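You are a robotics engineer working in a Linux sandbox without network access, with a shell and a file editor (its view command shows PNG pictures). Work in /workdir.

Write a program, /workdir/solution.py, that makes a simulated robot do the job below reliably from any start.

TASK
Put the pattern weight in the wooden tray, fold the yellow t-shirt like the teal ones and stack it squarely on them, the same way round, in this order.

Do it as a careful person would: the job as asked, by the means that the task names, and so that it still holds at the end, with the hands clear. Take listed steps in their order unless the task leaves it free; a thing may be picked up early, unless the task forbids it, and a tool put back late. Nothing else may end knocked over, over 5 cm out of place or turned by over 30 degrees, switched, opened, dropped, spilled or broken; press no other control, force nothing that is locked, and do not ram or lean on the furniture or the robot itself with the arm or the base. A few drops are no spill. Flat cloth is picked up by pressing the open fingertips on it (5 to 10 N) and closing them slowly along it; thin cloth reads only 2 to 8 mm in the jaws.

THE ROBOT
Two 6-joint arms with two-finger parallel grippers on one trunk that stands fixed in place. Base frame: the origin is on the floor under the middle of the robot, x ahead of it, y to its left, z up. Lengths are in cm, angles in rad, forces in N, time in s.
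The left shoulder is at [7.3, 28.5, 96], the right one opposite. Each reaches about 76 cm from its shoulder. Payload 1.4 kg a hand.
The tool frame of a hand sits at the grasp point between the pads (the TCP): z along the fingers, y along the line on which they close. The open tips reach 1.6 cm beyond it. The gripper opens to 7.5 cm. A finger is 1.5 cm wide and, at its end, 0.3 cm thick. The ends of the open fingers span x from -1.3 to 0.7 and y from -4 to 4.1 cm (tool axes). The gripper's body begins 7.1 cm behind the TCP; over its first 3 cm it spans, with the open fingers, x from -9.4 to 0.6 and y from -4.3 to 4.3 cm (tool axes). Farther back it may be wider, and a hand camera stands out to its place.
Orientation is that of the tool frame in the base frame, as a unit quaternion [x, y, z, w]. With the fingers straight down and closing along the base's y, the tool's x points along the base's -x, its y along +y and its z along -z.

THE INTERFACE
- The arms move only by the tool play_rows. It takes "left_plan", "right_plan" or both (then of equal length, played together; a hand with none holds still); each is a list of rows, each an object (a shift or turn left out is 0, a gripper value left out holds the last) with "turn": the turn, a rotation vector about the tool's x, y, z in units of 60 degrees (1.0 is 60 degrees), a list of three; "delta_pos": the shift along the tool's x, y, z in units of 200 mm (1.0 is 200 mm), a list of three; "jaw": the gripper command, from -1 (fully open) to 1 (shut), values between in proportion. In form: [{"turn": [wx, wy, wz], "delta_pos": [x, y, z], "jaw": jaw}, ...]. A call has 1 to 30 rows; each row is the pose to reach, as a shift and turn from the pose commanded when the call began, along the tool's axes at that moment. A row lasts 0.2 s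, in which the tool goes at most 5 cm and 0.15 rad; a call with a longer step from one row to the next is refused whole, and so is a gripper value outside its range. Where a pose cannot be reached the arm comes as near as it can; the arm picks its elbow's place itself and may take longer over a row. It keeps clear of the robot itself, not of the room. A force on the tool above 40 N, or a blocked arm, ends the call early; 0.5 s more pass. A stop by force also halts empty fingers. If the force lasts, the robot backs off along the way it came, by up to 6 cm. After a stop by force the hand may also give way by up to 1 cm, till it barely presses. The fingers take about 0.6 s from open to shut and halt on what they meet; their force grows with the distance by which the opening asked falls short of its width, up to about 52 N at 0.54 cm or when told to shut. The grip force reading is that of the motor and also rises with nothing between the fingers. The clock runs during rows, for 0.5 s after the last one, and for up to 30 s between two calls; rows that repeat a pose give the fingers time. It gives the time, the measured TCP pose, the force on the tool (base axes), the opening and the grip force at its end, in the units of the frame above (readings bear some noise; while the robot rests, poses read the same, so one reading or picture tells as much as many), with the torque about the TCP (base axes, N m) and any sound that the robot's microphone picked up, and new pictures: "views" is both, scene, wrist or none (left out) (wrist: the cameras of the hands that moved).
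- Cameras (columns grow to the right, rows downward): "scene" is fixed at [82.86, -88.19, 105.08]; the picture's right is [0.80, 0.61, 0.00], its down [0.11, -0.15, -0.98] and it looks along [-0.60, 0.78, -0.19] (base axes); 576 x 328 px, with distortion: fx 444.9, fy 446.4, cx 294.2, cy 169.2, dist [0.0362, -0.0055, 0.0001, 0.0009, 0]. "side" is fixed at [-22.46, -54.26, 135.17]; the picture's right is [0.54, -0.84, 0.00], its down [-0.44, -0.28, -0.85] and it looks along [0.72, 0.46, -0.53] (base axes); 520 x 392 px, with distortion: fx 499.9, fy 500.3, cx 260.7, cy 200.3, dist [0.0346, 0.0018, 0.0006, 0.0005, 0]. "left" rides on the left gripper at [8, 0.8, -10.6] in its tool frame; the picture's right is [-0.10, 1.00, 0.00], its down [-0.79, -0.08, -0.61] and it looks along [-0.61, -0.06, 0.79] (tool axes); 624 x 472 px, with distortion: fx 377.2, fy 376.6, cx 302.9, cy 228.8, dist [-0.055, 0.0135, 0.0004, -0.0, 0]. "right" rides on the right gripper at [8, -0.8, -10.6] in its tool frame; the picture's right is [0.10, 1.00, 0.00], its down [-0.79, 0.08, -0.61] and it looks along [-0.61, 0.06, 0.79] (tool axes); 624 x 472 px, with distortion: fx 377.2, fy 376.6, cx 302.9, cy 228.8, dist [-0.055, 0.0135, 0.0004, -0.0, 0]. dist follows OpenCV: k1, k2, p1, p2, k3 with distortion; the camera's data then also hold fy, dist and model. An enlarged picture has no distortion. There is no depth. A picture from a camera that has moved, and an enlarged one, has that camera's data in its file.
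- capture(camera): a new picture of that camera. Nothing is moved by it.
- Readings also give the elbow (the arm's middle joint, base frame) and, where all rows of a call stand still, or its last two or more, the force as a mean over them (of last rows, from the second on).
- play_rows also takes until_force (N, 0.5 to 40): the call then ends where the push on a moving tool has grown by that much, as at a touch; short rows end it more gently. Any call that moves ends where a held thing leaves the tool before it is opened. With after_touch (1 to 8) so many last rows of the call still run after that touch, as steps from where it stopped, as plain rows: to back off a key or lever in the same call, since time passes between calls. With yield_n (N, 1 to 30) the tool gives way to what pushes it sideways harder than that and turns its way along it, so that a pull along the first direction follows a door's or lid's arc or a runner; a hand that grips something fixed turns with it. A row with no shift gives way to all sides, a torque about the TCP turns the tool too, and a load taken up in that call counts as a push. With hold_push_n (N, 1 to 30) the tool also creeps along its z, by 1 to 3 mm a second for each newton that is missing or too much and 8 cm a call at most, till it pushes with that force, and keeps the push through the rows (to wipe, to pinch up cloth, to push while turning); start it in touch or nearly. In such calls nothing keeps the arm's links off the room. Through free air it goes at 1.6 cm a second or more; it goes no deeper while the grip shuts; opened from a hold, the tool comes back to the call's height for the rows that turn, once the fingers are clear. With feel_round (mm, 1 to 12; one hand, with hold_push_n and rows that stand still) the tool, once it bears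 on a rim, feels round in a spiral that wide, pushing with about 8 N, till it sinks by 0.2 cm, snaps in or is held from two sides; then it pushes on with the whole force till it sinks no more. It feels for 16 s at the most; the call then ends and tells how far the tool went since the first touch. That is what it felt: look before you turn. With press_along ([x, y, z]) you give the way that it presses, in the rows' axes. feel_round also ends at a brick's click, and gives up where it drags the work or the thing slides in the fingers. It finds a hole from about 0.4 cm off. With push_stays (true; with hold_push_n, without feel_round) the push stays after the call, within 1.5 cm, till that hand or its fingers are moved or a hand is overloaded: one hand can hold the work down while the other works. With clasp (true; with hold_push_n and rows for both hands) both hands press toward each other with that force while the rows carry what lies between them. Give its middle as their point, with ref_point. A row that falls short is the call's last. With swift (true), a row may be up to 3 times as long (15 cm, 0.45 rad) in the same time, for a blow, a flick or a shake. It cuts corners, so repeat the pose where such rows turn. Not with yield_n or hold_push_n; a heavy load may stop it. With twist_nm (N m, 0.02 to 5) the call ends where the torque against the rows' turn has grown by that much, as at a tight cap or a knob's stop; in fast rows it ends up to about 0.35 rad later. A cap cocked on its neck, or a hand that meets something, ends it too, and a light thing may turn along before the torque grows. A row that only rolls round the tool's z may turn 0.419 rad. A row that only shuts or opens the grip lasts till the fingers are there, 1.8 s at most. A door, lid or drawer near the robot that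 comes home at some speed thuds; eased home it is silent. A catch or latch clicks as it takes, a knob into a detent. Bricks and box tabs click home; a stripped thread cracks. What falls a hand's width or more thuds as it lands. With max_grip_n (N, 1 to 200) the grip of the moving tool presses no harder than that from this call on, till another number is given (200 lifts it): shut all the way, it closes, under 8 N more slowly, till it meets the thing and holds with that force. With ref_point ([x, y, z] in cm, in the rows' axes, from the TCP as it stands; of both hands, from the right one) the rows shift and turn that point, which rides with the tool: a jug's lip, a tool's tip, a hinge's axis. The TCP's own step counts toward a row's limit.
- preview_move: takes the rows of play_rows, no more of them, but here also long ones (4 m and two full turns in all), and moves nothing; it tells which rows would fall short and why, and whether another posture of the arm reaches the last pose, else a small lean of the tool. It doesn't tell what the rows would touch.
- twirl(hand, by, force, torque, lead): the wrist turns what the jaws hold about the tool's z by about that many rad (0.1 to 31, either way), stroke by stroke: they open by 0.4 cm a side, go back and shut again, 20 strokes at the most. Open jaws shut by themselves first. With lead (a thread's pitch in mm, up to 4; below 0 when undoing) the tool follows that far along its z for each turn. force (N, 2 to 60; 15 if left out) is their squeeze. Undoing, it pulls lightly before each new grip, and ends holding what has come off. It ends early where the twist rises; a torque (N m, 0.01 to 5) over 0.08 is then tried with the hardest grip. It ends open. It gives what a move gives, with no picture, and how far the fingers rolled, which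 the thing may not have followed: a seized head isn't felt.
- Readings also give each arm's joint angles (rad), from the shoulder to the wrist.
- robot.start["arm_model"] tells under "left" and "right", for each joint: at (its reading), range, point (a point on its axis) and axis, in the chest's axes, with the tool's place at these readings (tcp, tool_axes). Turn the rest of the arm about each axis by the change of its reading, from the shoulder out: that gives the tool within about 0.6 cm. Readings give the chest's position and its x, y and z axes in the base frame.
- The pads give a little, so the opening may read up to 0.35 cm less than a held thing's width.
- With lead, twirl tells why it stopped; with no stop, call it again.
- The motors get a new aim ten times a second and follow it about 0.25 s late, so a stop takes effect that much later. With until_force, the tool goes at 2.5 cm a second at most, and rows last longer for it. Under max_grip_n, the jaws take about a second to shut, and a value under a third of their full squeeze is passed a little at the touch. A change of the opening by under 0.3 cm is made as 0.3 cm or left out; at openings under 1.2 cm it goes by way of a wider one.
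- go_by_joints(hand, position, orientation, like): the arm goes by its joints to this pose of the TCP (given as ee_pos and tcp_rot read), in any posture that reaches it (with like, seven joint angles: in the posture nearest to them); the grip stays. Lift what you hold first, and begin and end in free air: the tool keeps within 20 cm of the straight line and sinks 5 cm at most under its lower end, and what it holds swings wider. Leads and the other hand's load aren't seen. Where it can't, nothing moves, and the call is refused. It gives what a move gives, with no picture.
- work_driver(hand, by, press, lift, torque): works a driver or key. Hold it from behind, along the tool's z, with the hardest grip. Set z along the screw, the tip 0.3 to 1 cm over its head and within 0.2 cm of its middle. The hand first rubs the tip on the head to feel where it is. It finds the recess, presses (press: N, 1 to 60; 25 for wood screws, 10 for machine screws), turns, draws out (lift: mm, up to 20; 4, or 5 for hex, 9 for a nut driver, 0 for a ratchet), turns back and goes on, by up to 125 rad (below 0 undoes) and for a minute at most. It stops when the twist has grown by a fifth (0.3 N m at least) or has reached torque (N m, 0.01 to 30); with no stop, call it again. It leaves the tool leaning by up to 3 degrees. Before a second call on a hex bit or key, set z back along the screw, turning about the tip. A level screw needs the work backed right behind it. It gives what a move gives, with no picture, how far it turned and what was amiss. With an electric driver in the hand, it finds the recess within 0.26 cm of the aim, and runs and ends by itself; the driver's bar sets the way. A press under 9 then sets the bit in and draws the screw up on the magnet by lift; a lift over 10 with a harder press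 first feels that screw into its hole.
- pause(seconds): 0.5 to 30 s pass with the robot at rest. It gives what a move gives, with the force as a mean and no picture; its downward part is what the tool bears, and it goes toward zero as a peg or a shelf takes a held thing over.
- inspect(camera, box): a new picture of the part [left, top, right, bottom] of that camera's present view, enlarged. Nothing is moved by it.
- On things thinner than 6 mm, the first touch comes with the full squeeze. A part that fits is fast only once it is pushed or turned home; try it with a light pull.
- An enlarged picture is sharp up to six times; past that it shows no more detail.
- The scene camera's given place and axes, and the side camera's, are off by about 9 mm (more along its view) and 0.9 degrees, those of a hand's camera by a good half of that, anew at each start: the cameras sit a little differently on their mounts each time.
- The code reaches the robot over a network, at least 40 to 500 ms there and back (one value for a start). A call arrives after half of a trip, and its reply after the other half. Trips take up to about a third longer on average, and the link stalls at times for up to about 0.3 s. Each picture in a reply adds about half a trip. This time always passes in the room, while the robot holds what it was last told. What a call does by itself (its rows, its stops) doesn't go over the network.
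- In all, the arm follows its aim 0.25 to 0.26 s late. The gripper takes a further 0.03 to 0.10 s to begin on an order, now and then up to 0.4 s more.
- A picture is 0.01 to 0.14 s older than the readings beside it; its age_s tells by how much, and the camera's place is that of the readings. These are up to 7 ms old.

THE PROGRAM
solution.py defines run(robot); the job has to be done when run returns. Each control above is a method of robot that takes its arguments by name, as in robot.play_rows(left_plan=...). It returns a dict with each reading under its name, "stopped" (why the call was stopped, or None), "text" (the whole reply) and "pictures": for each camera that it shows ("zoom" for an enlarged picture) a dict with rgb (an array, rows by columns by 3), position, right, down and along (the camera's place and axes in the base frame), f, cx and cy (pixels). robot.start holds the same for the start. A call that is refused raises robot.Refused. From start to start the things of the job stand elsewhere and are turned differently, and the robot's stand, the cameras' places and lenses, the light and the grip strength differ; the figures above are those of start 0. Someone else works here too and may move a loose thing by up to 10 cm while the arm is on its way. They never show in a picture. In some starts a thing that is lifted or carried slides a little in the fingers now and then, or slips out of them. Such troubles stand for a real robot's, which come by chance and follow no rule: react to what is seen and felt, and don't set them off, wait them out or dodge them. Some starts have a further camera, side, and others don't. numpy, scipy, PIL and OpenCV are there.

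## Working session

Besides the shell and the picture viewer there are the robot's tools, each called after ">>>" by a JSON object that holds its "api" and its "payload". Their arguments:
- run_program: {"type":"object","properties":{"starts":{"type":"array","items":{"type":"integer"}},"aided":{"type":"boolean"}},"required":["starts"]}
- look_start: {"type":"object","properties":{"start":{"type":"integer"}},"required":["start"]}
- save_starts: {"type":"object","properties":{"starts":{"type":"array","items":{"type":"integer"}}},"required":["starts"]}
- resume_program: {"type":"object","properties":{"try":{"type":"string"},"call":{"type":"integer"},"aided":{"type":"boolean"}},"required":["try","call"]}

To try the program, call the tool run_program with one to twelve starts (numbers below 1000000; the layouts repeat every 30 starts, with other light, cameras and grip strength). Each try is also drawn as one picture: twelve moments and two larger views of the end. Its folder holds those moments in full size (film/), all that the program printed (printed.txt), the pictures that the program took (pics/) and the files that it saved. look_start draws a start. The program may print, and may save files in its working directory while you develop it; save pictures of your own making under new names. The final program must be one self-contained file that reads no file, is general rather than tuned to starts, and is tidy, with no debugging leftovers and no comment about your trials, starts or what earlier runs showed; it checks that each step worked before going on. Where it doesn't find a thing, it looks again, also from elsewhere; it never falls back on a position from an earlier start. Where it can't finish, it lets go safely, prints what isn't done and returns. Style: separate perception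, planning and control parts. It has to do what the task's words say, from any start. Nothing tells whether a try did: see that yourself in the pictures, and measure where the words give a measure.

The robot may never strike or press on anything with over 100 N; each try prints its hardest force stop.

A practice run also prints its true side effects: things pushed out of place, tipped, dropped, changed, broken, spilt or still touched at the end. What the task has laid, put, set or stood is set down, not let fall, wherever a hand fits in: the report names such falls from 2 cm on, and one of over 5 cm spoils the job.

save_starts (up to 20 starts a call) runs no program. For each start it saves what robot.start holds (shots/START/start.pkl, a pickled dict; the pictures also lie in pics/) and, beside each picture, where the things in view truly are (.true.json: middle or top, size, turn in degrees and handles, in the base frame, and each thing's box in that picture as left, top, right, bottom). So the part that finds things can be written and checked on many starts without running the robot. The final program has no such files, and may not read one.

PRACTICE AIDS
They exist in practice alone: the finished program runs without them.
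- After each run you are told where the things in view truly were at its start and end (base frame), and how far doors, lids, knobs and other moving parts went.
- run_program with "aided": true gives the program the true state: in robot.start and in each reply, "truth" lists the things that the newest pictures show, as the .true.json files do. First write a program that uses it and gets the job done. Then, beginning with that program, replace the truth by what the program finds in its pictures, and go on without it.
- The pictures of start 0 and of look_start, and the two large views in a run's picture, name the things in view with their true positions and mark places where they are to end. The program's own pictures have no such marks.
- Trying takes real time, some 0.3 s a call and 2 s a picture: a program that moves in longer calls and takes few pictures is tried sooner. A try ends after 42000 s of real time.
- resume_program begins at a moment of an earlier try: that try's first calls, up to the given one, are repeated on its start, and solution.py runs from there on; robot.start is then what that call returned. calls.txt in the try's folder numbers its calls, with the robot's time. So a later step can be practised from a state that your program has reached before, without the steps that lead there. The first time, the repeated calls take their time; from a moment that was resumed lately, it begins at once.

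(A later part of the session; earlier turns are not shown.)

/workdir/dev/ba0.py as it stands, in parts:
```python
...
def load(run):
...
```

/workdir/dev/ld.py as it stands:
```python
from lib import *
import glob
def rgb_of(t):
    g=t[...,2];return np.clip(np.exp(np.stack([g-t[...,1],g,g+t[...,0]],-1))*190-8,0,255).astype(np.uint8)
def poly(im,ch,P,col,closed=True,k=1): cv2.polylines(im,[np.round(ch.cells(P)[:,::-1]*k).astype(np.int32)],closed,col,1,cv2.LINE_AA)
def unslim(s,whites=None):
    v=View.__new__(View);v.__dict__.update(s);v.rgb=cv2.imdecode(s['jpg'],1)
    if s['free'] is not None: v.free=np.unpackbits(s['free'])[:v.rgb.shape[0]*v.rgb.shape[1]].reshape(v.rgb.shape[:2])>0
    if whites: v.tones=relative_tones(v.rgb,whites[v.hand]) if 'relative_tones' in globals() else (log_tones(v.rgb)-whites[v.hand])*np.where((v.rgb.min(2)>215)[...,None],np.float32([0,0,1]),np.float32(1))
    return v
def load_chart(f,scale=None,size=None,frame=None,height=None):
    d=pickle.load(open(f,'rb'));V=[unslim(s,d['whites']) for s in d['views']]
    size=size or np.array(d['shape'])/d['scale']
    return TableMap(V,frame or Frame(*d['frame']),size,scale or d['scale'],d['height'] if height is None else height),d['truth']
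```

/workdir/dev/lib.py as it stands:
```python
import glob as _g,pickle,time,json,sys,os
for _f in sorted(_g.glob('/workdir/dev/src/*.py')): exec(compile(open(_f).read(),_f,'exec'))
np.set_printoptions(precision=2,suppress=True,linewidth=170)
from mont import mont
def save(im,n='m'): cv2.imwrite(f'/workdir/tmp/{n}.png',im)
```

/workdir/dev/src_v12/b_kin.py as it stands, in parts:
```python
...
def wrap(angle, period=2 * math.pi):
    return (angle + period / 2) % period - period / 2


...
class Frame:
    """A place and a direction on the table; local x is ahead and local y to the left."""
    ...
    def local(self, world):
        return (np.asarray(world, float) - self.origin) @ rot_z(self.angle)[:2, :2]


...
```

View /workdir/tmp/m.png

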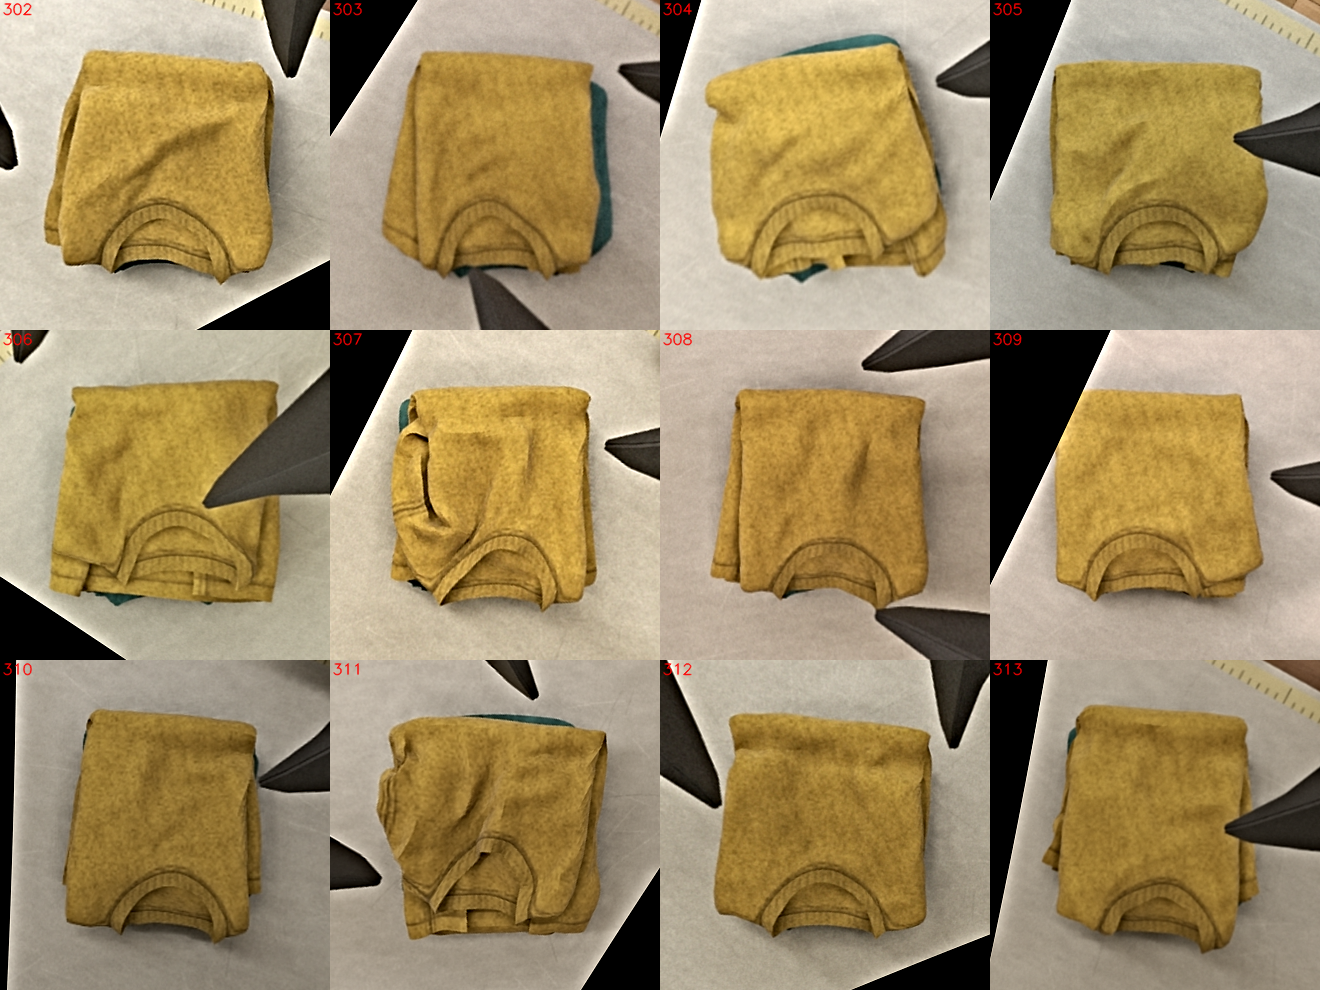

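```bash
cd /workdir/dev; python3 mh.py 048 264 5 211:10,11,14,15,17 207:43,44,47,48,50 202:4,5,7,8,10 208:26,27,28,29,31 209:8,9,11,12,14
```

```text
(no output)
```

View /workdir/tmp/m.png

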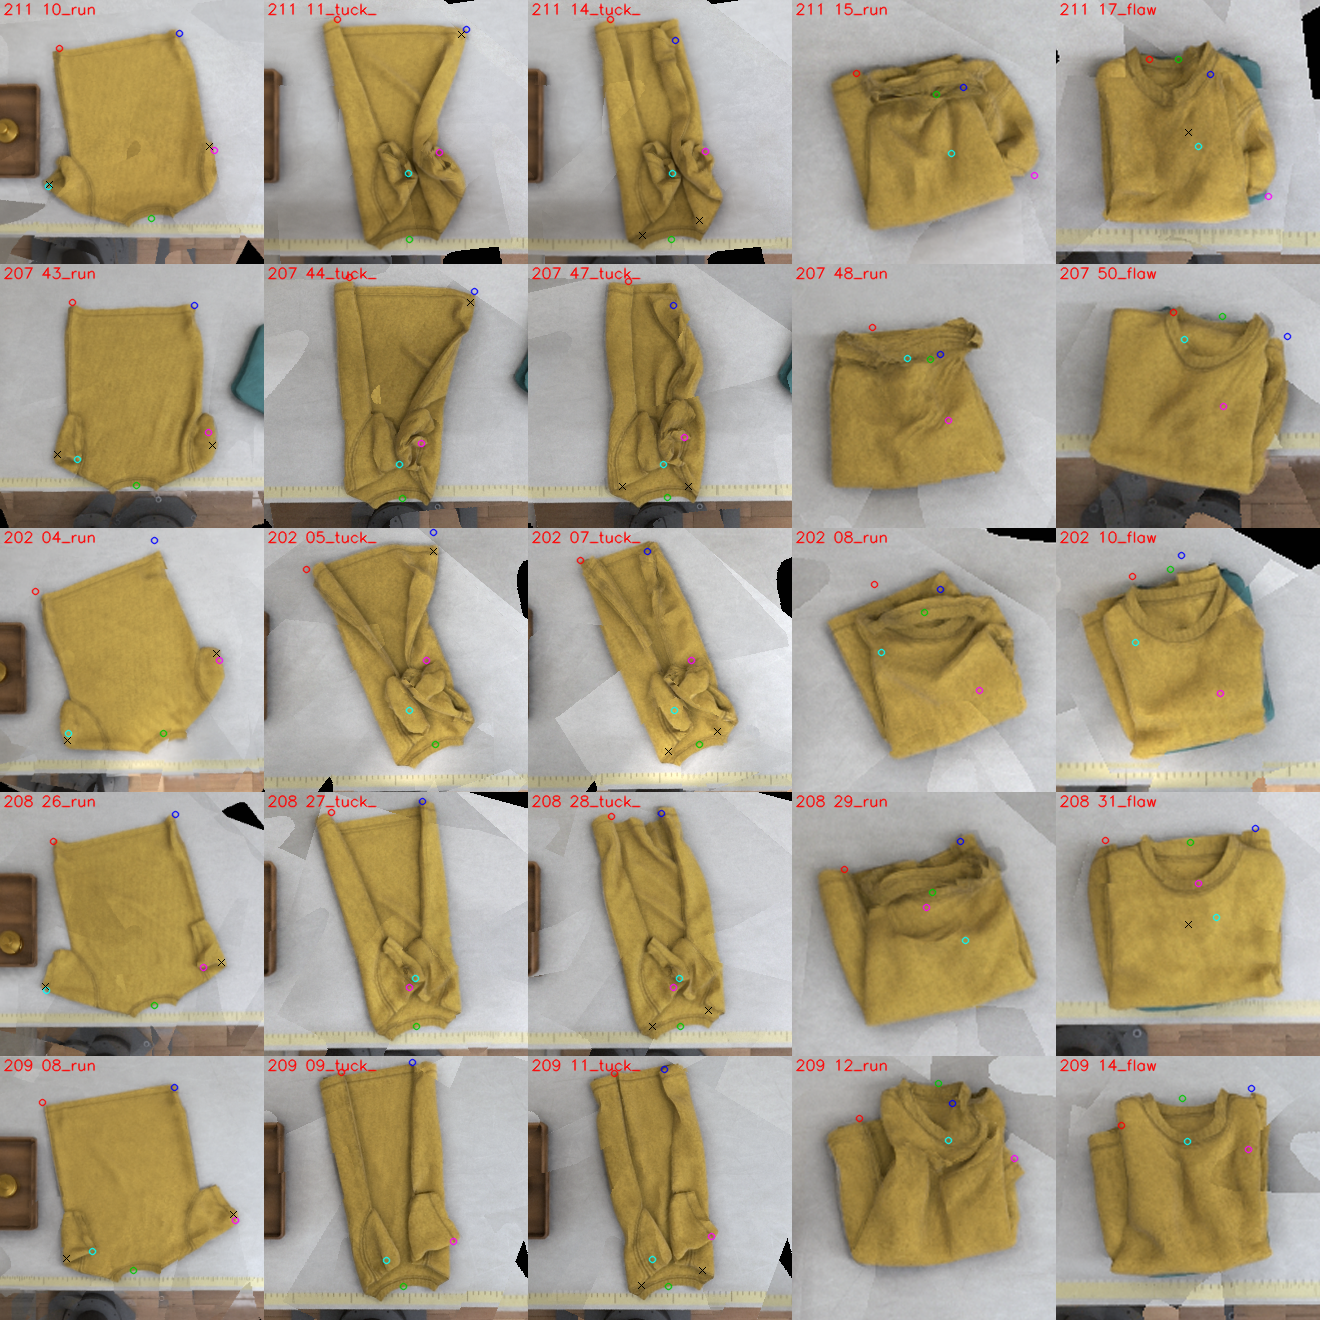

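```bash
cd /workdir/dev; grep -A16 "MARK flat" ../runs/048_start209/log.txt | cut -c1-130; cat > t57.py <<'E'
from ld import *
import re
np.set_printoptions(precision=1,suppress=True,linewidth=200,sign=' ')
N=lambda l:[float(x) for x in re.findall(r'-?\d+\.?\d*',l)];R=[];tr=lambda d,c:pickle.load(open(f'{d}/{c}.pkl','rb'))['truth']['yellow t-shirt']
for run in sys.argv[1:]:
  for d in sorted(glob.glob(f'../runs/{run}_start*')):
    L=open(d+'/log.txt').read().split('\n')
    for i,l in enumerate(L):
        if l.startswith('CHART'): ch=l.split()[1]
        if l.startswith('LIE'): v=N(l);F=Frame(np.array(v[:2]),math.radians(v[2]))
        if not l.startswith('MARK flat'): continue
        T=[]
        for m in L[i+1:]:
            if m.startswith('TURN'): T.append(dict(t=N(m)))
            if m.startswith('PINCH'): T[-1]['h']=m[8];T[-1]['a']=N(m)[2:]
            h=re.findall(r'\|([lr]) \[([^\]]*)\] e\[([^\]]*)\] F\[[^\]]*\] w([\d.]+)',m)
            if 'turn_in/glide' in m: T[-1]['e']=np.array(h[0][1].split(),float);T[-1]['w']=float(h[0][3])
            if m.startswith('CHART'): nx=m.split()[1];break
        if len(T)<2 or 'e' not in T[1]: continue
        y0,y1=tr(d,ch),tr(d,nx);n=F.local(y0['neck'][:2])-(37,0);c0,c1=(F.local(np.array(y['own_corners'])[2:,:2])-n for y in (y0,y1))
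        for t in T[:2]:
            s=t['t'][0];k=np.argmax(c0[:,1]*s);R.append([int(d.split('start')[1]),s,t['h']=='l',*t['t'][1:],*c0[k]*(1,s),*c1[k]*(1,s),F.local(t['e'][:2])[1]*s,t['e'][2],t['w']*10,wrap(math.radians(t['a'][0])-F.angle+math.pi)*57.3])
R=np.array(R);pickle.dump(R,open('/tmp/R57.pkl','wb'));print('start side left | seen x y | tip0 x y | tip1 x y | end y z w yaw')
for s in (1,-1):
    B=R[(R[:,1]==s)];print(s,len(B),B.mean(0),(B[:,8]>6).mean());B=B[B[:,6]>19.5];print(B[np.argsort(B[:,8])])
E
python3 t57.py 044 045 046 048
```

```text
MARK flat 165
TURN 1 [28.2 20.9]
PINCH {'r': (array([ 44. , -29.4]), array([11,  0,  0]))}
166 t421 +3.8 R1637 pinch/rest/travel |l [24.2 29.3 24.6] e[-0.3  0.   0.2] F[ 2 -1  2] w7.46 
167 t424 +2.2 R1638 pinch/go/travel |r [ 43.8 -29.4   7.1] e[-0.2 -0.   0.1] F[-5  0  0] w2.60 
168 t426 +2.6 R1648 pinch/pinch/follow |r [ 44.  -29.3  -0.1] e[0.  0.1 0.9] F[-1  0  6] w2.59 
169 t428 +2.0 R1667 pinch/pinch/follow |r [ 44.  -28.9  -0.1] e[ 0.2 -0.5  1.1] F[ 2 -1  6] w0.26 
170 t432 +3.4 R1697 turn_in/glide/follow |r [39.2 -7.4  0.9] e[ 0.  -0.3  0.1] F[ 0 -1  2] w0.22 
171 t433 +1.0 R1705 turn_in/release/jaws |r [39.1 -7.3  0.9] e[-0.  -0.1  0.1] F[ 2 -1  3] w1.62 
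172 t434 +1.2 R1715 shift/glide/follow |r [40.  -6.8 11.3] e[0.8 0.3 0.5] F[ 0 -1 -2] w1.62 
TURN -1 [30.9 15.7]
PINCH {'l': (array([34.7,  4.7]), array([11,  0,  0]))}
173 t436 +2.1 R1728 pinch/rest/travel |r [ 22.8 -39.4  24.8] e[0.3 0.1 0.2] F[2 0 2] w7.47 
174 t438 +2.2 R1729 pinch/go/travel |l [34.3  4.9  7.1] e[-0.4  0.2  0.1] F[-5  3  0] w2.59 
175 t441 +2.6 R1743 pinch/pinch/follow |l [34.5  4.8  0.1] e[-0.1  0.   1.1] F[-1  2  8] w2.59 
176 t443 +2.0 R1767 pinch/pinch/follow |l [34.7  4.1  0.1] e[-0.1  0.3  1.3] F[-4  5  7] w0.36 
177 t446 +2.8 R1799 turn_in/glide/follow |l [36.7 -7.6  1.1] e[0.1 0.1 0.3] F[1 0 4] w0.35 
start side left | seen x y | tip0 x y | tip1 x y | end y z w yaw
1 74 [167.9   1.    0.2  25.9  18.3  27.8  15.9  27.8   2.7   0.5   0.8   2.7  -0. ] 0.16216216216216217
[[189.    1.    0.   28.5  21.6  30.4  22.   30.   -4.1  -3.3   0.7   2.2   0. ]
 [187.    1.    0.   28.6  21.5  30.3  21.6  29.7  -4.   -2.9   0.9   2.5   0. ]
 [149.    1.    0.   27.6  20.8  27.8  19.9  27.6  -3.6  -2.    1.    2.7   0. ]
 [211.    1.    0.   28.5  20.5  31.   20.8  31.2  -2.3  -1.6   0.7   1.5   0. ]
 [208.    1.    0.   27.4  18.4  28.1  20.4  28.8  -1.7   0.6   0.7   1.9   0. ]
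 [199.    1.    0.   26.1  20.3  26.8  20.2  28.6  -1.3  -1.2   0.3   2.9   0. ]
 [ 83.    1.    1.   29.2  21.4  30.8  21.9  31.4  -0.8  -1.1   1.1   1.9   0. ]
 [203.    1.    1.   29.   22.3  29.7  21.4  30.2  -0.   -1.1   0.9   1.7   0. ]
 [ 34.    1.    1.   28.3  21.5  29.7  21.6  26.8   1.8  -0.7   0.9   1.9   0. ]
 [184.    1.    1.   28.7  21.7  30.2  22.2  33.5   2.2  -0.9   0.9   2.2   0. ]
 [184.    1.    1.   28.7  21.4  30.4  22.3  29.7   3.3  -0.9   1.    1.8   0. ]
 [ 83.    1.    1.   29.   21.3  30.4  21.7  28.5   5.4  -0.2   1.    1.5  -0. ]
 [209.    1.    0.   28.2  20.9  30.9  22.4  31.4   9.9  -2.3   0.9   2.2   0. ]]
-1 74 [167.9  -1.    0.9  27.4  18.1  28.2  16.2  28.7   1.8   0.5   1.    2.6  -0. ] 0.08108108108108109
[[211.   -1.    1.   28.9  21.9  29.9  21.   29.2  -4.8  -3.2   1.1   1.8   0. ]
 [ 57.   -1.    1.   28.3  21.3  30.1  21.1  29.1  -3.7  -3.    1.4   1.5   0. ]
 [161.   -1.    1.   28.6  20.8  29.3  20.   29.4  -3.4  -2.    1.2   2.3   0. ]
 [187.   -1.    1.   27.4  20.1  27.6  19.7  28.7  -2.2  -1.2   1.1   1.9   0. ]
 [188.   -1.    1.   28.7  21.2  28.6  20.8  29.1  -1.9  -2.6   0.8   1.8   0. ]
 [206.   -1.    1.   28.4  21.1  29.2  20.8  29.7  -1.9  -2.5   1.1   1.6   0. ]
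 [195.   -1.    1.   29.2  20.8  29.4  20.1  29.7  -1.8  -2.1   1.1   2.4   0. ]
 [203.   -1.    1.   27.4  20.2  28.   20.1  29.1  -1.7  -1.5   0.9   2.5   0. ]
 [208.   -1.    1.   28.5  21.2  29.4  21.1  29.6  -0.7  -2.7   1.4   1.9  -0. ]
 [211.   -1.    1.   26.   20.1  27.   19.8  27.3  -0.7  -1.    0.8   1.8   0. ]
 [160.   -1.    1.   28.5  20.6  28.2  20.4  29.2  -0.1  -1.1   0.6   1.6   0. ]
 [183.   -1.    1.   28.9  21.1  29.9  21.   30.4   0.1  -2.2   0.8   2.6  -0. ]
 [200.   -1.    1.   27.8  20.4  29.1  20.8  29.3   0.6  -1.8   1.    2.7   0. ]]
```

```bash
cd /workdir/dev; md5sum ../solution.py; wc -l src/*.py; cat src/z_run.py; cat src/k_stack.py
```

```text
0ceca7a14e9d73168a2a21c8ac613d73  ../solution.py
    21 src/a_head.py
   181 src/b_kin.py
   169 src/c_calib.py
   301 src/d_map.py
   225 src/e_shirt.py
   310 src/f_plan.py
   189 src/f_push.py
   122 src/f_shirt.py
   199 src/g_ctrl.py
    95 src/g_hands.py
   262 src/h_job.py
   133 src/i_spread.py
    69 src/j_fold.py
   152 src/k_stack.py
    64 src/z_run.py
  2492 total


class Job:
    """Takes the steps in their order, and knows which are still to do."""
    TASKS = {'weight': 'putting the pattern weight in the tray', 'shirt': 'folding the yellow t-shirt neatly and stacking it',
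             'pile': 'putting the teal pile back in its place'}
    ALLOWED_FLAWS = (0.9, 0.9, 0.9, 1.0, 1.0, 1.0, 1.15, 3.0)

    def __init__(self, robot):
        self.bench, self.mover, self.to_do = Bench(robot), None, {'weight', 'shirt'}

    def run(self):
        self.bench.survey()
        weight = WeightStep(self.bench)
        weight.run()
        self.to_do.remove('weight')
        self.fold_and_stack()
        self.to_do.add('weight')
        if not weight.is_done():
            weight.run()
        self.to_do.remove('weight')

    def fold_and_stack(self):
        """Fold the shirt anew until it lies neatly on the pile, letting a little more pass each time."""
        self.mover = PileMover(self.bench)
        for allowed in self.ALLOWED_FLAWS:
            packet = self.fold()
            if packet is None or packet.flaw_when_carried() > allowed:
                continue
            flaw = StackStep(self.bench, self.mover).run(packet, allowed)
            if flaw < 1.2:
                self.to_do.remove('shirt')
            if flaw < math.inf:
                return

    def fold(self):
        bench, spread = self.bench, SpreadStep(self.bench)
        self.mover.clear(spread.area)
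        bench.keep_clear(True)
        try:
            return FoldStep(bench).run(spread.run())
        except Blocked:
            ClothHands(bench.arms).put_down(bench.cloth.middle)
            return None

    def left_undone(self):
        away = {'pile'} if self.mover and not self.mover.is_home() else set()
        return [words for task, words in self.TASKS.items() if task in self.to_do | away]

    def withdraw(self):
        arms = self.bench.arms
        arms.let_go()
        arms.rest()


def run(robot):
    job = Job(robot)
    for part in (job.run, job.withdraw):
        try:
            part()
        except (Unfinished, Blocked, robot.Refused) as trouble:
            print(f'Stopped: {trouble}.')
    left = job.left_undone()
    print(f'Not done: {"; ".join(left)}.' if left else 'Done.')


class PileMover:
    """Slides the teal pile over the table: out of the way, to where both hands reach it, and back to its place."""
    PRESS_INSET, DRAW_LAG, STRETCH_RISE = 5.0, 2.0, 0.35

    def __init__(self, bench):
        self.bench, self.arms, self.pusher = bench, bench.arms, Pusher(bench.reach)
        self.loaded, self.home, self.raised = False, None, dict.fromkeys(HANDS, 0.0)

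    def look(self, guess, count=2, hands=HANDS):
        find, height = functools.partial(find_teal, loaded=self.loaded), PILE_HEIGHT + (1.5 if self.loaded else -1)
        patch = self.bench.see('the teal pile', find, guess.origin, 13, count, height, hands)
        self.bench.pile = square_up(patch.outline, guess.angle)

    def find_home(self):
        """Look which way round the pile lies; where it is first seen, or where someone else has put it, is its place."""
        bench, last_seen = self.bench, self.bench.pile.frame.origin
        patch = bench.see('the teal pile', find_teal, last_seen, 15, 3, PILE_HEIGHT - 1)
        bench.pile = turned_to_collar(patch.chart.views, patch.outline, PILE_HEIGHT, (self.home or bench.table).angle)
        if self.home is None or length(bench.pile.frame.origin - last_seen) > 3:
            self.home = bench.pile.frame

    def clear(self, area):
        """Slide the pile out of this box, if it stands in it."""
        if pile_gap(state_of(self.bench.pile.frame), area) < -1.0:
            self.find_home()
            self.slide(miss_of_room(area), [fit_box(self.bench.cloth.outline)])

    def fetch(self, packet):
        """Bring the pile to where the shirt in this box can be laid on it."""
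        self.find_home()
        self.slide(miss_of_reach(packet.frame.angle), [Box(packet.frame, packet.size + 3)])
        self.look(self.bench.pile.frame, 3)

    def put_back(self):
        self.slide(miss_of(self.home, 0.8, 0.1), [])

    def is_home(self):
        frame, home = self.bench.pile.frame, self.home
        return home is None or (length(frame.origin - home.origin) < 4.5 and abs(wrap(frame.angle - home.angle)) < 0.45)

    def slide(self, miss, obstacles):
        """Move the pile, looking after each stroke, until it misses its goal by little."""
        bench = self.bench
        bench.keep_clear(False)
        crowding = crowding_of(bench.table, self.home, [bench.tray, *obstacles])
        for _ in range(18):
            frame = bench.pile.frame
            strokes = self.pusher.plan(frame, miss, crowding, not self.loaded) if miss(state_of(frame)) > 0.6 else []
            if not strokes:
                return
            stroke, expected = strokes[0], self.pusher.outcome(frame, strokes[0])
            try:
                if stroke.on_top:
                    self.draw(stroke.hand, frame.origin, expected.origin - frame.origin)
                else:
                    self.push(stroke.hand, self.pusher.rows(frame, stroke))
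            except Blocked:
                self.arms.let_go()
            self.look(expected, 2, [stroke.hand])

    def draw(self, hand, middle, way):
        arms, away = self.arms, outward(hand, middle)
        place, lag = middle - self.PRESS_INSET * heading(away), self.DRAW_LAG * unit(way)

        def at(shift, height):
            return {hand: Pose(at_height(place + shift, height), away, 0.3)}

        arms.rest([other_hand(hand)])
        arms.go(at(0, 12), 6.5, settle=1)
        arms.glide([at(0, PILE_HEIGHT + 1.5)], 12)
        arms.glide([at(0, 0)], 4, settle=1)
        arms.glide([at(way + lag, 0), at(way + lag / 2, 2), at(way, PILE_HEIGHT + 1)], 8)
        arms.shift([hand], 7 * UP)

    def push(self, hand, rows):
        """Play a stroke just above the table, bit by bit so as to keep that height; if the tips catch, the next one is higher."""
        arms, back = self.arms, rows[-3][hand].tip - rows[-1][hand].tip
        trim = self.STRETCH_RISE * min(unit(back[:2]) @ heading(outward(hand, rows[0][hand].tip)), 0)
        rows = [shifted(poses, (arms.felt_table(hand) + self.raised[hand]) * UP) for poses in rows]
        arms.rest([other_hand(hand)])
        arms.go(shifted(rows[0], 10 * UP), 0.0, settle=1)
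        arms.glide([shifted(rows[0], -trim * UP)], 14)
        for bit in np.split(rows[1:], range(2, len(rows) - 2, 3)):
            arms.follow([shifted(poses, trim * UP) for poses in bit])
            if arms.bearing_force(hand) > 10:
                back, self.raised[hand] = -arms.lag(hand) + UP, self.raised[hand] + 0.4
                break
            trim = np.clip(0.3 * trim + 0.7 * arms.lag(hand)[2], -0.7, 0.4)
        arms.glide([shifted(arms.poses([hand]), back + height * UP) for height in (0, 10)], 15)


class StackStep:
    """Has the pile slid within reach of both hands, lays the folded shirt on it and has it slid back."""
    GRIP_APART, GRIP_INSET, FOLD_AT, SPRING = 12.6, 1.3, -9.3, 0.2
    RISE, DESCENT = ((0, 3), (0, 10), (2, 18), (3, 24.5)), ((21, 24.5), (20, 20), (13, 14.5), (6, 12))

    def __init__(self, bench, mover):
        self.bench, self.reach, self.hands, self.mover = bench, bench.reach, ClothHands(bench.arms), mover

    def run(self, packet, allowed):
        """Gives how badly the shirt has come to lie; if worse than allowed, it is taken off the pile again."""
        bench, frame = self.bench, packet.box.frame
        self.mover.fetch(packet.box)
        bench.keep_clear(True)
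        try:
            self.lay_on(Packet(bench.see_cloth(frame.origin, 13, 3, 1.5), frame.angle).box)
        except Blocked:
            self.hands.put_down(frame.origin)
        self.mover.loaded = self.flaw() < allowed
        if not self.mover.loaded:
            self.take_off(frame.origin)
        self.mover.put_back()
        return self.flaw() if self.mover.loaded else math.inf

    def flaw(self):
        pile = self.bench.pile.frame
        packet = Packet(self.bench.see_cloth(pile.origin, 13, 3, PILE_HEIGHT + 1.5), pile.angle)
        return max(*packet.flaws(), packet.collar_flaw(), packet.misfit(pile))

    def take_off(self, spot):
        """Lift the shirt off the pile and onto this spot."""
        bench = self.bench
        for _ in range(4):
            if bench.pile.distance(bench.cloth.outline).min() > 0 and bench.pile.distance(bench.cloth.middle) > 0:
                return
            place = bench.cloth.inner_point(bench.pile.frame.origin, 2.5)
            try:
                self.hands.gather(place, PILE_HEIGHT * (bench.pile.distance(place) < 2.0), bench.cloth.middle, spot)
            except Blocked:
                self.hands.put_down(spot)
            bench.see_cloth(spot, 20, 3)

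    def lay_on(self, packet):
        """Lift the folded shirt by its fold, carry it beyond the pile and lower it there while drawing it over the top."""
        bench, pile = self.bench, self.bench.pile.frame
        frame = Frame(packet.frame.world((-packet.size[0] / 2 - self.FOLD_AT, 0)), packet.frame.angle)
        places = {hand: bench.grip_place(frame.world((self.FOLD_AT, SIDE[hand] * self.GRIP_APART / 2)), self.GRIP_INSET, 3.0)
                  for hand in HANDS}
        inward = {hand: place + heading(frame.angle) for hand, place in places.items()}
        poses = self.hands.pinch(edge_pinches(self.reach, places, frame.angle, 0.38), 4.0, inward, 9.0)

        def over(base, along, height):
            return {hand: Pose(at_height(base.world(frame.local(pose.tip[:2]) + (along, 0)), height),
                               pose.yaw + wrap(base.angle - frame.angle), pose.tilt, pose.lean) for hand, pose in poses.items()}

        halfway = over(between(frame, pile, 0.5), *np.mean([self.RISE[-1], self.DESCENT[0]], axis=0))
        self.hands.carry([over(frame, *station) for station in self.RISE] + [halfway, over(pile, *self.DESCENT[0])], 13, settle=2)
        descent = [*self.DESCENT[1:], (self.SPRING + 1.5, PILE_HEIGHT + 4), (self.SPRING, PILE_HEIGHT + 0.8)]
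        self.hands.carry([over(pile, *station) for station in descent], 10, settle=1)
        self.hands.release(HANDS, 2.5)
```

```bash
cd /workdir/dev; cat src/j_fold.py
```

```text
class FoldStep:
    """Folds the spread shirt: both sides in, then the collar's half over onto the hem's."""
    FOLD_LINE, WIDEST, SWEEP_TO, SWEEP_DIP, SWEEP_HEIGHT = 8.55, 8.3, 5.2, -0.2, 0.4
    GRIP_APART, COLLAR_TO = 12.6, 1.0

    def __init__(self, bench):
        self.bench, self.arms, self.reach, self.hands = bench, bench.arms, bench.reach, ClothHands(bench.arms)

    def run(self, lie):
        for side in (1, -1):
            self.turn_in(lie, side, (22, 31), 7.5)
        self.roll_collar(self.tuck_in(lie))
        return Packet(self.bench.see_cloth(lie.frame.world((8, 0)), 13, 3, 1.5), wrap(lie.frame.angle - math.pi))

    def turn_in(self, lie, side, stretch, least_arc):
        """Take what reaches out farthest on a stretch of one side by its very tip, and lay it across the back."""
        place = self.bench.grip_place(lie.frame.world(lie.extent(side, *stretch) * (1, side)), 0.7, 2.6)
        along, across = lie.frame.local(place) * (1, side)
        poses = single_pinch(self.reach, place, bearing(lie.across))
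        goals = dict.fromkeys(poses, lie.frame.world((along + 0.5, side * min(2 * self.FOLD_LINE - across, 2.5))))
        poses = self.hands.pinch(poses, 2.6, goals, drawn=1.0)
        arc = arc_profile(max(0.76 * (across - self.FOLD_LINE), least_arc))
        self.arms.glide(carry_over(poses, goals, arc, 0.8, 0.6), 14, settle=1)
        self.hands.release(list(poses), 1.6)

    def tuck_in(self, lie):
        """Turn or roll in what still stands out at the sides; gives how the strip lies then."""
        flaps = [(side, *flap) for flap in (((-2, 7), 12.2), ((21, 34), 10.3)) for side in (1, -1)]
        sweeps = [(4.0, 8.55), (4.0, 8.55), (11.0, 8.9), (18.0, 9.15), (27.0, 9.2)]
        while True:
            strip = Lie(self.bench.see_cloth(lie.frame.world((20, 0)), 21, 3, 1.0), lie.frame).centred()
            jutting = [(side, stretch, most) for side, stretch, most in flaps if strip.extent(side, *stretch)[1] > most]
            widths = {along: {hand: strip.extent(-SIDE[hand], along - 4, along + 3)[1] for hand in HANDS} for along, _ in sweeps}
            wide = [(along, most) for along, most in sweeps if max(widths[along].values()) > most]
            if jutting:
                flaps.remove(jutting[0])
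                self.turn_in(strip, *jutting[0][:2], 4.5)
            elif wide:
                sweeps.remove(wide[0])
                self.sweep(strip, wide[0][0], widths[wide[0][0]])
            else:
                return strip

    def sweep(self, strip, along, widths):
        """Stroke inward from both sides with shut fingertips; where a side is narrow enough, they only back it."""
        def at(across, height):
            return {hand: Pose(at_height(strip.frame.world((along, -SIDE[hand] * across[hand])), height),
                               bearing(-strip.along), 0.35, SIDE[hand] * 0.2) for hand in HANDS}

        starts = {hand: width + 1.8 for hand, width in widths.items()}
        ends = {hand: self.SWEEP_TO if width > self.WIDEST - 0.3 else width for hand, width in widths.items()}
        self.arms.go(at(starts, 7), 0.0, settle=1)
        self.arms.glide([at(starts, self.SWEEP_DIP)], 10, settle=1)
        self.arms.glide([at(ends, self.SWEEP_HEIGHT)], 6, settle=1)
        self.arms.shift(HANDS, 8 * UP)

    def roll_collar(self, strip):
        """Take the strip by both corners at the collar and roll that half over."""
        places = {hand: self.bench.grip_place(strip.frame.world((36.0, -SIDE[hand] * self.GRIP_APART / 2)), 1.8, 2.6)
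                  for hand in HANDS}
        poses = edge_pinches(self.reach, places, bearing(-strip.along), 0.55)
        poses = self.hands.pinch(poses, 3.5, {hand: place - strip.along for hand, place in places.items()})
        aside = strip.middle_line(2, 16) - 1.2 * strip.collar_middle() + Packet.COLLAR_SWAY
        corners = {hand: strip.frame.local(pose.tip[:2]) for hand, pose in poses.items()}
        goals = {hand: strip.frame.world((self.COLLAR_TO + 0.7 * (34.8 - x), y + aside)) for hand, (x, y) in corners.items()}
        self.arms.glide(carry_over(poses, goals, roll_profile(6.5), 3.0), 14, settle=1)
        self.hands.release(HANDS, 2.5)
```

```bash
cd /workdir/dev; cat src/e_shirt.py
```

```text
# ======================================================================================
# Perception: how the shirt lies
# ======================================================================================

class Pattern:
    """The flat t-shirt: x runs from the hem's middle to the collar, y across."""
    LENGTH, HALF_WIDTH = 38.5, 13.5
    HEM, ARMPIT, CUFF, SLEEVE_TIP, SHOULDER, NECK = np.array(
        [(0, HALF_WIDTH), (22.8, HALF_WIDTH), (22.3, 17.6), (29.0, 21.3), (34.7, 11.0), (LENGTH, 3.8)])
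    NOTCH = (0, 2, 3.9, 7), (-1.5, -1.2, 0, -1.8)
    SCALE, ORIGIN = 4, np.array([-25.0, -45.0])

    def __init__(self):
        half = np.array([self.HEM, self.ARMPIT, self.CUFF, self.SLEEVE_TIP, self.SHOULDER, self.NECK])
        self.outline = np.vstack([half, half[::-1] * (1, -1)])
        mask = np.zeros((85 * self.SCALE, 90 * self.SCALE), np.uint8)
        cv2.fillPoly(mask, [np.round((self.outline - self.ORIGIN)[:, ::-1] * self.SCALE).astype(np.int32)], 1)
        beyond = (ndimage.distance_transform_edt(1 - mask) - ndimage.distance_transform_edt(mask)) / self.SCALE
        slope = np.dstack(np.gradient(ndimage.gaussian_filter(beyond, 1.5)))
        self.field = np.dstack([beyond, slope / (np.linalg.norm(slope, axis=-1, keepdims=True) + 1e-6)])

    def lookup(self, points):
        """For points in the pattern's frame: how far outside its outline, and the outline's normal."""
        cells = np.clip(np.round((points - self.ORIGIN) * self.SCALE).astype(int), 0, np.array(self.field.shape[:2]) - 1)
        found = self.field[cells[..., 0], cells[..., 1]]
        return found[..., 0], found[..., 1:]

    def agreement(self, points, normals):
        """How well outline points follow the pattern's; those inside it may be folds and cost nothing."""
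        beyond, own = self.lookup(points)
        along = np.clip((own * normals).sum(-1), 0, 1) ** 6
        return np.exp(-beyond ** 2 / 1.6) * along - 0.3 * np.clip(beyond - 0.7, 0, 4)

    def fit(self, patch, angles=np.radians(np.arange(0, 360, 6))):
        """The frame in which the pattern best explains a patch of cloth, and the length of outline that it explains."""
        points, normals = patch.rim(1.0)
        middle = np.array([0.55 * self.LENGTH, 0.0])

        def best_of(angles, centre, offsets):
            grid = np.array(list(itertools.product(offsets, repeat=2)))
            results = []
            for angle in angles:
                frame = Frame(centre, angle)
                scores = self.agreement(frame.local(points) + middle - grid[:, None], normals @ rot_z(angle)[:2, :2]).sum(1)
                results.append((scores.max(), angle, frame.world(grid[scores.argmax()])))
            return sorted(results, key=lambda result: -result[0])

        rough = best_of(angles, patch.middle, np.arange(-9, 9.1, 1.0))[:4]
        fine = [best_of(angle + np.radians(np.arange(-4, 5)), centre, np.arange(-1.25, 1.3, 0.25))[0] for _, angle, centre in rough]
        score, angle, centre = max(fine, key=lambda result: result[0])
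        return Frame(Frame(centre, angle).world(-middle), angle), score


PATTERN = Pattern()


def far_corners(patch, last_held):
    """Two points of a heap that stick out and lie far apart, the sharper one first.

    If the frame is given across which the cloth has last hung, one of them has hung low.
    """
    points, _ = patch.rim(0.5)
    kernel = disc(3.5 * patch.chart.scale)
    sharp = 0.5 - patch.chart.sample(cv2.filter2D(patch.mask.astype(np.float32), -1, kernel / kernel.sum()), points)
    low = np.abs(last_held.local(points)[:, 0]) if last_held else np.zeros(len(points))
    score = np.linalg.norm(points[:, None] - points, axis=-1) + 25 * (sharp[:, None] + sharp) + 3 * np.maximum(low[:, None], low)
    return points[sorted(np.unravel_index(score.argmax(), score.shape), key=lambda k: -sharp[k])]


def end_corners(patch, angle):
    """The two corners of the straightest edge that faces about this way, the left one first."""
    points, normals = patch.rim(0.5)
    edges = []
    for turn in np.radians(np.arange(-45, 46, 3)):
        behind = (points @ heading(angle + turn)).max() - points @ heading(angle + turn)
        support = np.exp(-(behind / 1.6) ** 2) * np.clip(normals @ heading(angle + turn), 0, 1) ** 4
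        edges.append((support.sum() * math.cos(0.8 * turn), angle + turn))
    local = Frame(patch.middle, max(edges)[1]).local(points)
    behind = local[:, 0].max() - local[:, 0]
    return points[[np.argmax(side * local[:, 1] - 0.9 * behind - np.maximum(behind - 5, 0)) for side in (1, -1)]]


def find_neckline(views, top, height, width):
    """Looks for the dark arc of a front neckline near a frame on a shirt's top edge that points out of the collar.

    The arc is so wide a line. Gives how dark it is, and the frame that fits it best.
    """
    chart = TableMap(views, Frame(top.world((-4, 0)), top.angle), (20, 20), 8, height)
    shifts = np.array(list(itertools.product(np.arange(-2.5, 2.6, 0.25), repeat=2)))
    turns = np.radians([-12, 0, 12])
    circle = headings(np.radians(np.arange(-70, 71, 5)))
    arc = np.array([[(-0.5, 0) - circle * (np.array([6.2, 5.0]) + beside) @ rot_z(turn)[:2, :2].T
                     for beside in (-width, 0, width)] for turn in turns])
    places = top.world(shifts[:, None, None, None] + arc)
    results = []
    for layer, weight in zip(chart.layers, chart.weights):
        light = chart.sample(ndimage.gaussian_filter(layer[..., 2], width * chart.scale / 4), places)
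        clear = chart.sample((weight > 0) & ~is_bare(layer), places).min(2) > 0.9
        darker = np.minimum(light[:, :, 0], light[:, :, 2]) - light[:, :, 1]
        scores = (np.clip(darker, -0.05, 0.08) * clear).mean(-1)
        shift, turn = np.unravel_index(scores.argmax(), scores.shape)
        results.append((scores.max(), Frame(top.world(shifts[shift]), top.angle + turns[turn])))
    return max(results, key=lambda result: result[0])


class Lie:
    """How the shirt lies: its patch, the pattern's frame on it, and the length of outline that the pattern explains."""
    BODY = np.array(list(itertools.product(np.arange(3, 32, 1.5), np.arange(-10.5, 10.6, 1.0))))
    MIDDLE = np.array(list(itertools.product(np.arange(4, 32, 0.5), np.arange(-10, 10.1, 0.25))))
    NECKLINE = 0.042

    def __init__(self, patch, frame, score=0.0):
        self.patch, self.frame, self.score = patch, frame, score
        self.along, self.across = heading(frame.angle), heading(frame.angle + math.pi / 2)

    @classmethod
    def fitted(cls, patch, expected):
        """With its collar in about the expected direction, unless another fits much better."""
        fits = [PATTERN.fit(patch, expected + np.radians(np.arange(*turns, 6))) for turns in ((-48, 49), (54, 307))]
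        return cls(patch, *fits[int(fits[1][1] > fits[0][1] + 12)])

    def centred(self):
        """With the frame moved to the middle of the hem and between the shoulders, once the sides are folded in."""
        hem = self.patch.exit(self.frame.world((12, self.middle_line(16, 36))), -self.along, 20)
        return Lie(self.patch, Frame(hem, self.frame.angle))

    def middle_line(self, first, last):
        """How far to the left of the frame the cloth's middle lies on a stretch of its length."""
        return np.median([self.extent(1, x, x + 2)[1] - self.extent(-1, x, x + 2)[1] for x in range(first, last, 2)]) / 2

    def collar_middle(self):
        """How far to the left of the frame the notch of the neck lies in the outline."""
        local, across, shifts = self.frame.local(self.patch.outline), np.arange(-6, 6.1, 0.25), np.arange(-2.0, 2.05, 0.1)
        notch = np.interp(np.abs(across), *PATTERN.NOTCH)
        near = np.abs(local[:, 1] - (across + shifts[:, None])[..., None]) < 0.2
        misses = np.where(near, local[:, 0], 0).max(-1, initial=local[:, 0].max() - 8) - notch
        return shifts[np.abs(misses - np.median(misses, 1, keepdims=True)).mean(1).argmin()]

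    def cover(self):
        """The share of the pattern's body on which there is cloth."""
        return float((self.patch.distance(self.frame.world(self.BODY)) < 0).mean())

    def creases(self):
        """The share of the body on which narrow shades show creases."""
        chart, places = self.patch.chart, self.frame.world(self.MIDDLE)
        shades, weights = [], []
        for layer, weight in zip(chart.layers, chart.weights):
            fine, coarse = (ndimage.gaussian_filter(layer[..., 2], width * chart.scale) for width in (0.25, 0.9))
            shades.append(np.abs(chart.sample(fine - coarse, places)))
            weights.append(chart.sample(weight * ndimage.minimum_filter(weight > 0, 4 * chart.scale), places))
        return float((weighted_median(np.array(shades), np.array(weights)) > 0.05).mean())

    def extent(self, side, first, last):
        """The outermost point on one side within a stretch of the pattern's length, as its x and its distance from the middle."""
        local = self.frame.local(self.patch.outline) * (1, side)
        return local[np.argmax(local[:, 1] - 100 * ((local[:, 0] < first) | (local[:, 0] > last)))]

    def neckline(self):
        top = Frame(self.frame.world((PATTERN.LENGTH, 0)), self.frame.angle)
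        return find_neckline(self.patch.chart.views, top, 0.6, 0.5)[0]

    def is_face_up(self):
        return self.neckline() > self.NECKLINE

    def corner(self, start, end, side, reach, inset):
        """From a place of the pattern on toward one end of the cloth and then toward one side, keeping so far inside."""
        place = self.patch.exit(self.frame.world(start), end * self.along, 24) - inset[0] * end * self.along
        return self.patch.exit(place, side * self.across, reach) - inset[1] * side * self.across

    def hem_corner(self, side, inset=(1.2, 1.6)):
        return self.corner((19, 10.5 * side), -1, side, 7, inset)

    def shoulder(self, side):
        return self.corner((26, 9.5 * side), 1, side, 3.5, (1.3, 1.6))


def collar_darkness(views, box, height):
    """How plainly a neckline shows at the front end of a folded shirt."""
    return find_neckline(views, Frame(box.frame.world((PILE_SIZE[0] / 2 - 0.3, 0)), box.frame.angle), height, 0.8)[0]


def turned_to_collar(views, outline, height, expected):
    """The box of a folded shirt, pointing to the end where its collar shows; in doubt, in the expected direction."""
    boxes = [square_up(outline, expected + quarter * math.pi / 2) for quarter in range(4)]
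    return max(boxes, key=lambda box: collar_darkness(views, box, height) + 0.008 * math.cos(box.frame.angle - expected))


class Packet:
    """The folded shirt: its patch, and its box, which points to the collar."""
    SIZE, SPREAD, COLLAR_SWAY = np.array([19.9, 18.0]), (0.8, 0.7), 0.8

    def __init__(self, patch, angle):
        self.patch, self.box = patch, square_up(patch.outline, angle)

    def flaws(self, spread=0.0):
        """How far it is off in size, in squareness and by what sticks out, as shares of what a neat fold allows."""
        outline = self.patch.outline
        return np.array([*np.abs(self.box.size + spread - self.SIZE) / 2.5, (1 - self.patch.area / self.box.size.prod()) / 0.2,
                         fit_box(outline).distance(outline).max() / 1.6])

    def flaw_when_carried(self):
        """The worst flaw to be expected on the pile: carrying shakes the far end out, widens it and shifts its collar."""
        darkness, aside = self.collar()
        off_middle = abs(aside + self.COLLAR_SWAY) / 2.2 * (darkness > 0.025)
        return max(*self.flaws(self.SPREAD) * (0.85, 0.9, 0.9, 0.7), off_middle)

    def collar(self):
        """How plainly the neckline shows, and how far to the left of the middle."""
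        chart, frame = self.patch.chart, self.box.frame
        top = Frame(frame.world((self.box.size[0] / 2 - 0.3, 0)), frame.angle)
        darkness, neck = find_neckline(chart.views, top, chart.height + 0.5, 0.5)
        return darkness, frame.local(neck.origin)[1]

    def collar_flaw(self):
        """How faintly the collar shows, or how far off the middle, as a share of what a neat fold allows."""
        darkness, aside = self.collar()
        return max(1.75 - darkness / 0.04, abs(aside) / 2.0)

    def misfit(self, pile):
        """How far its edges lie within or beyond those of the pile, as a share of what a neat stack allows."""
        low, high = np.percentile(pile.local(self.patch.outline), [2, 98], axis=0)
        beyond = np.array([-low, high]) - self.SIZE / 2
        return max(beyond.max() / 2.0, -beyond.min() / 2.5)
```

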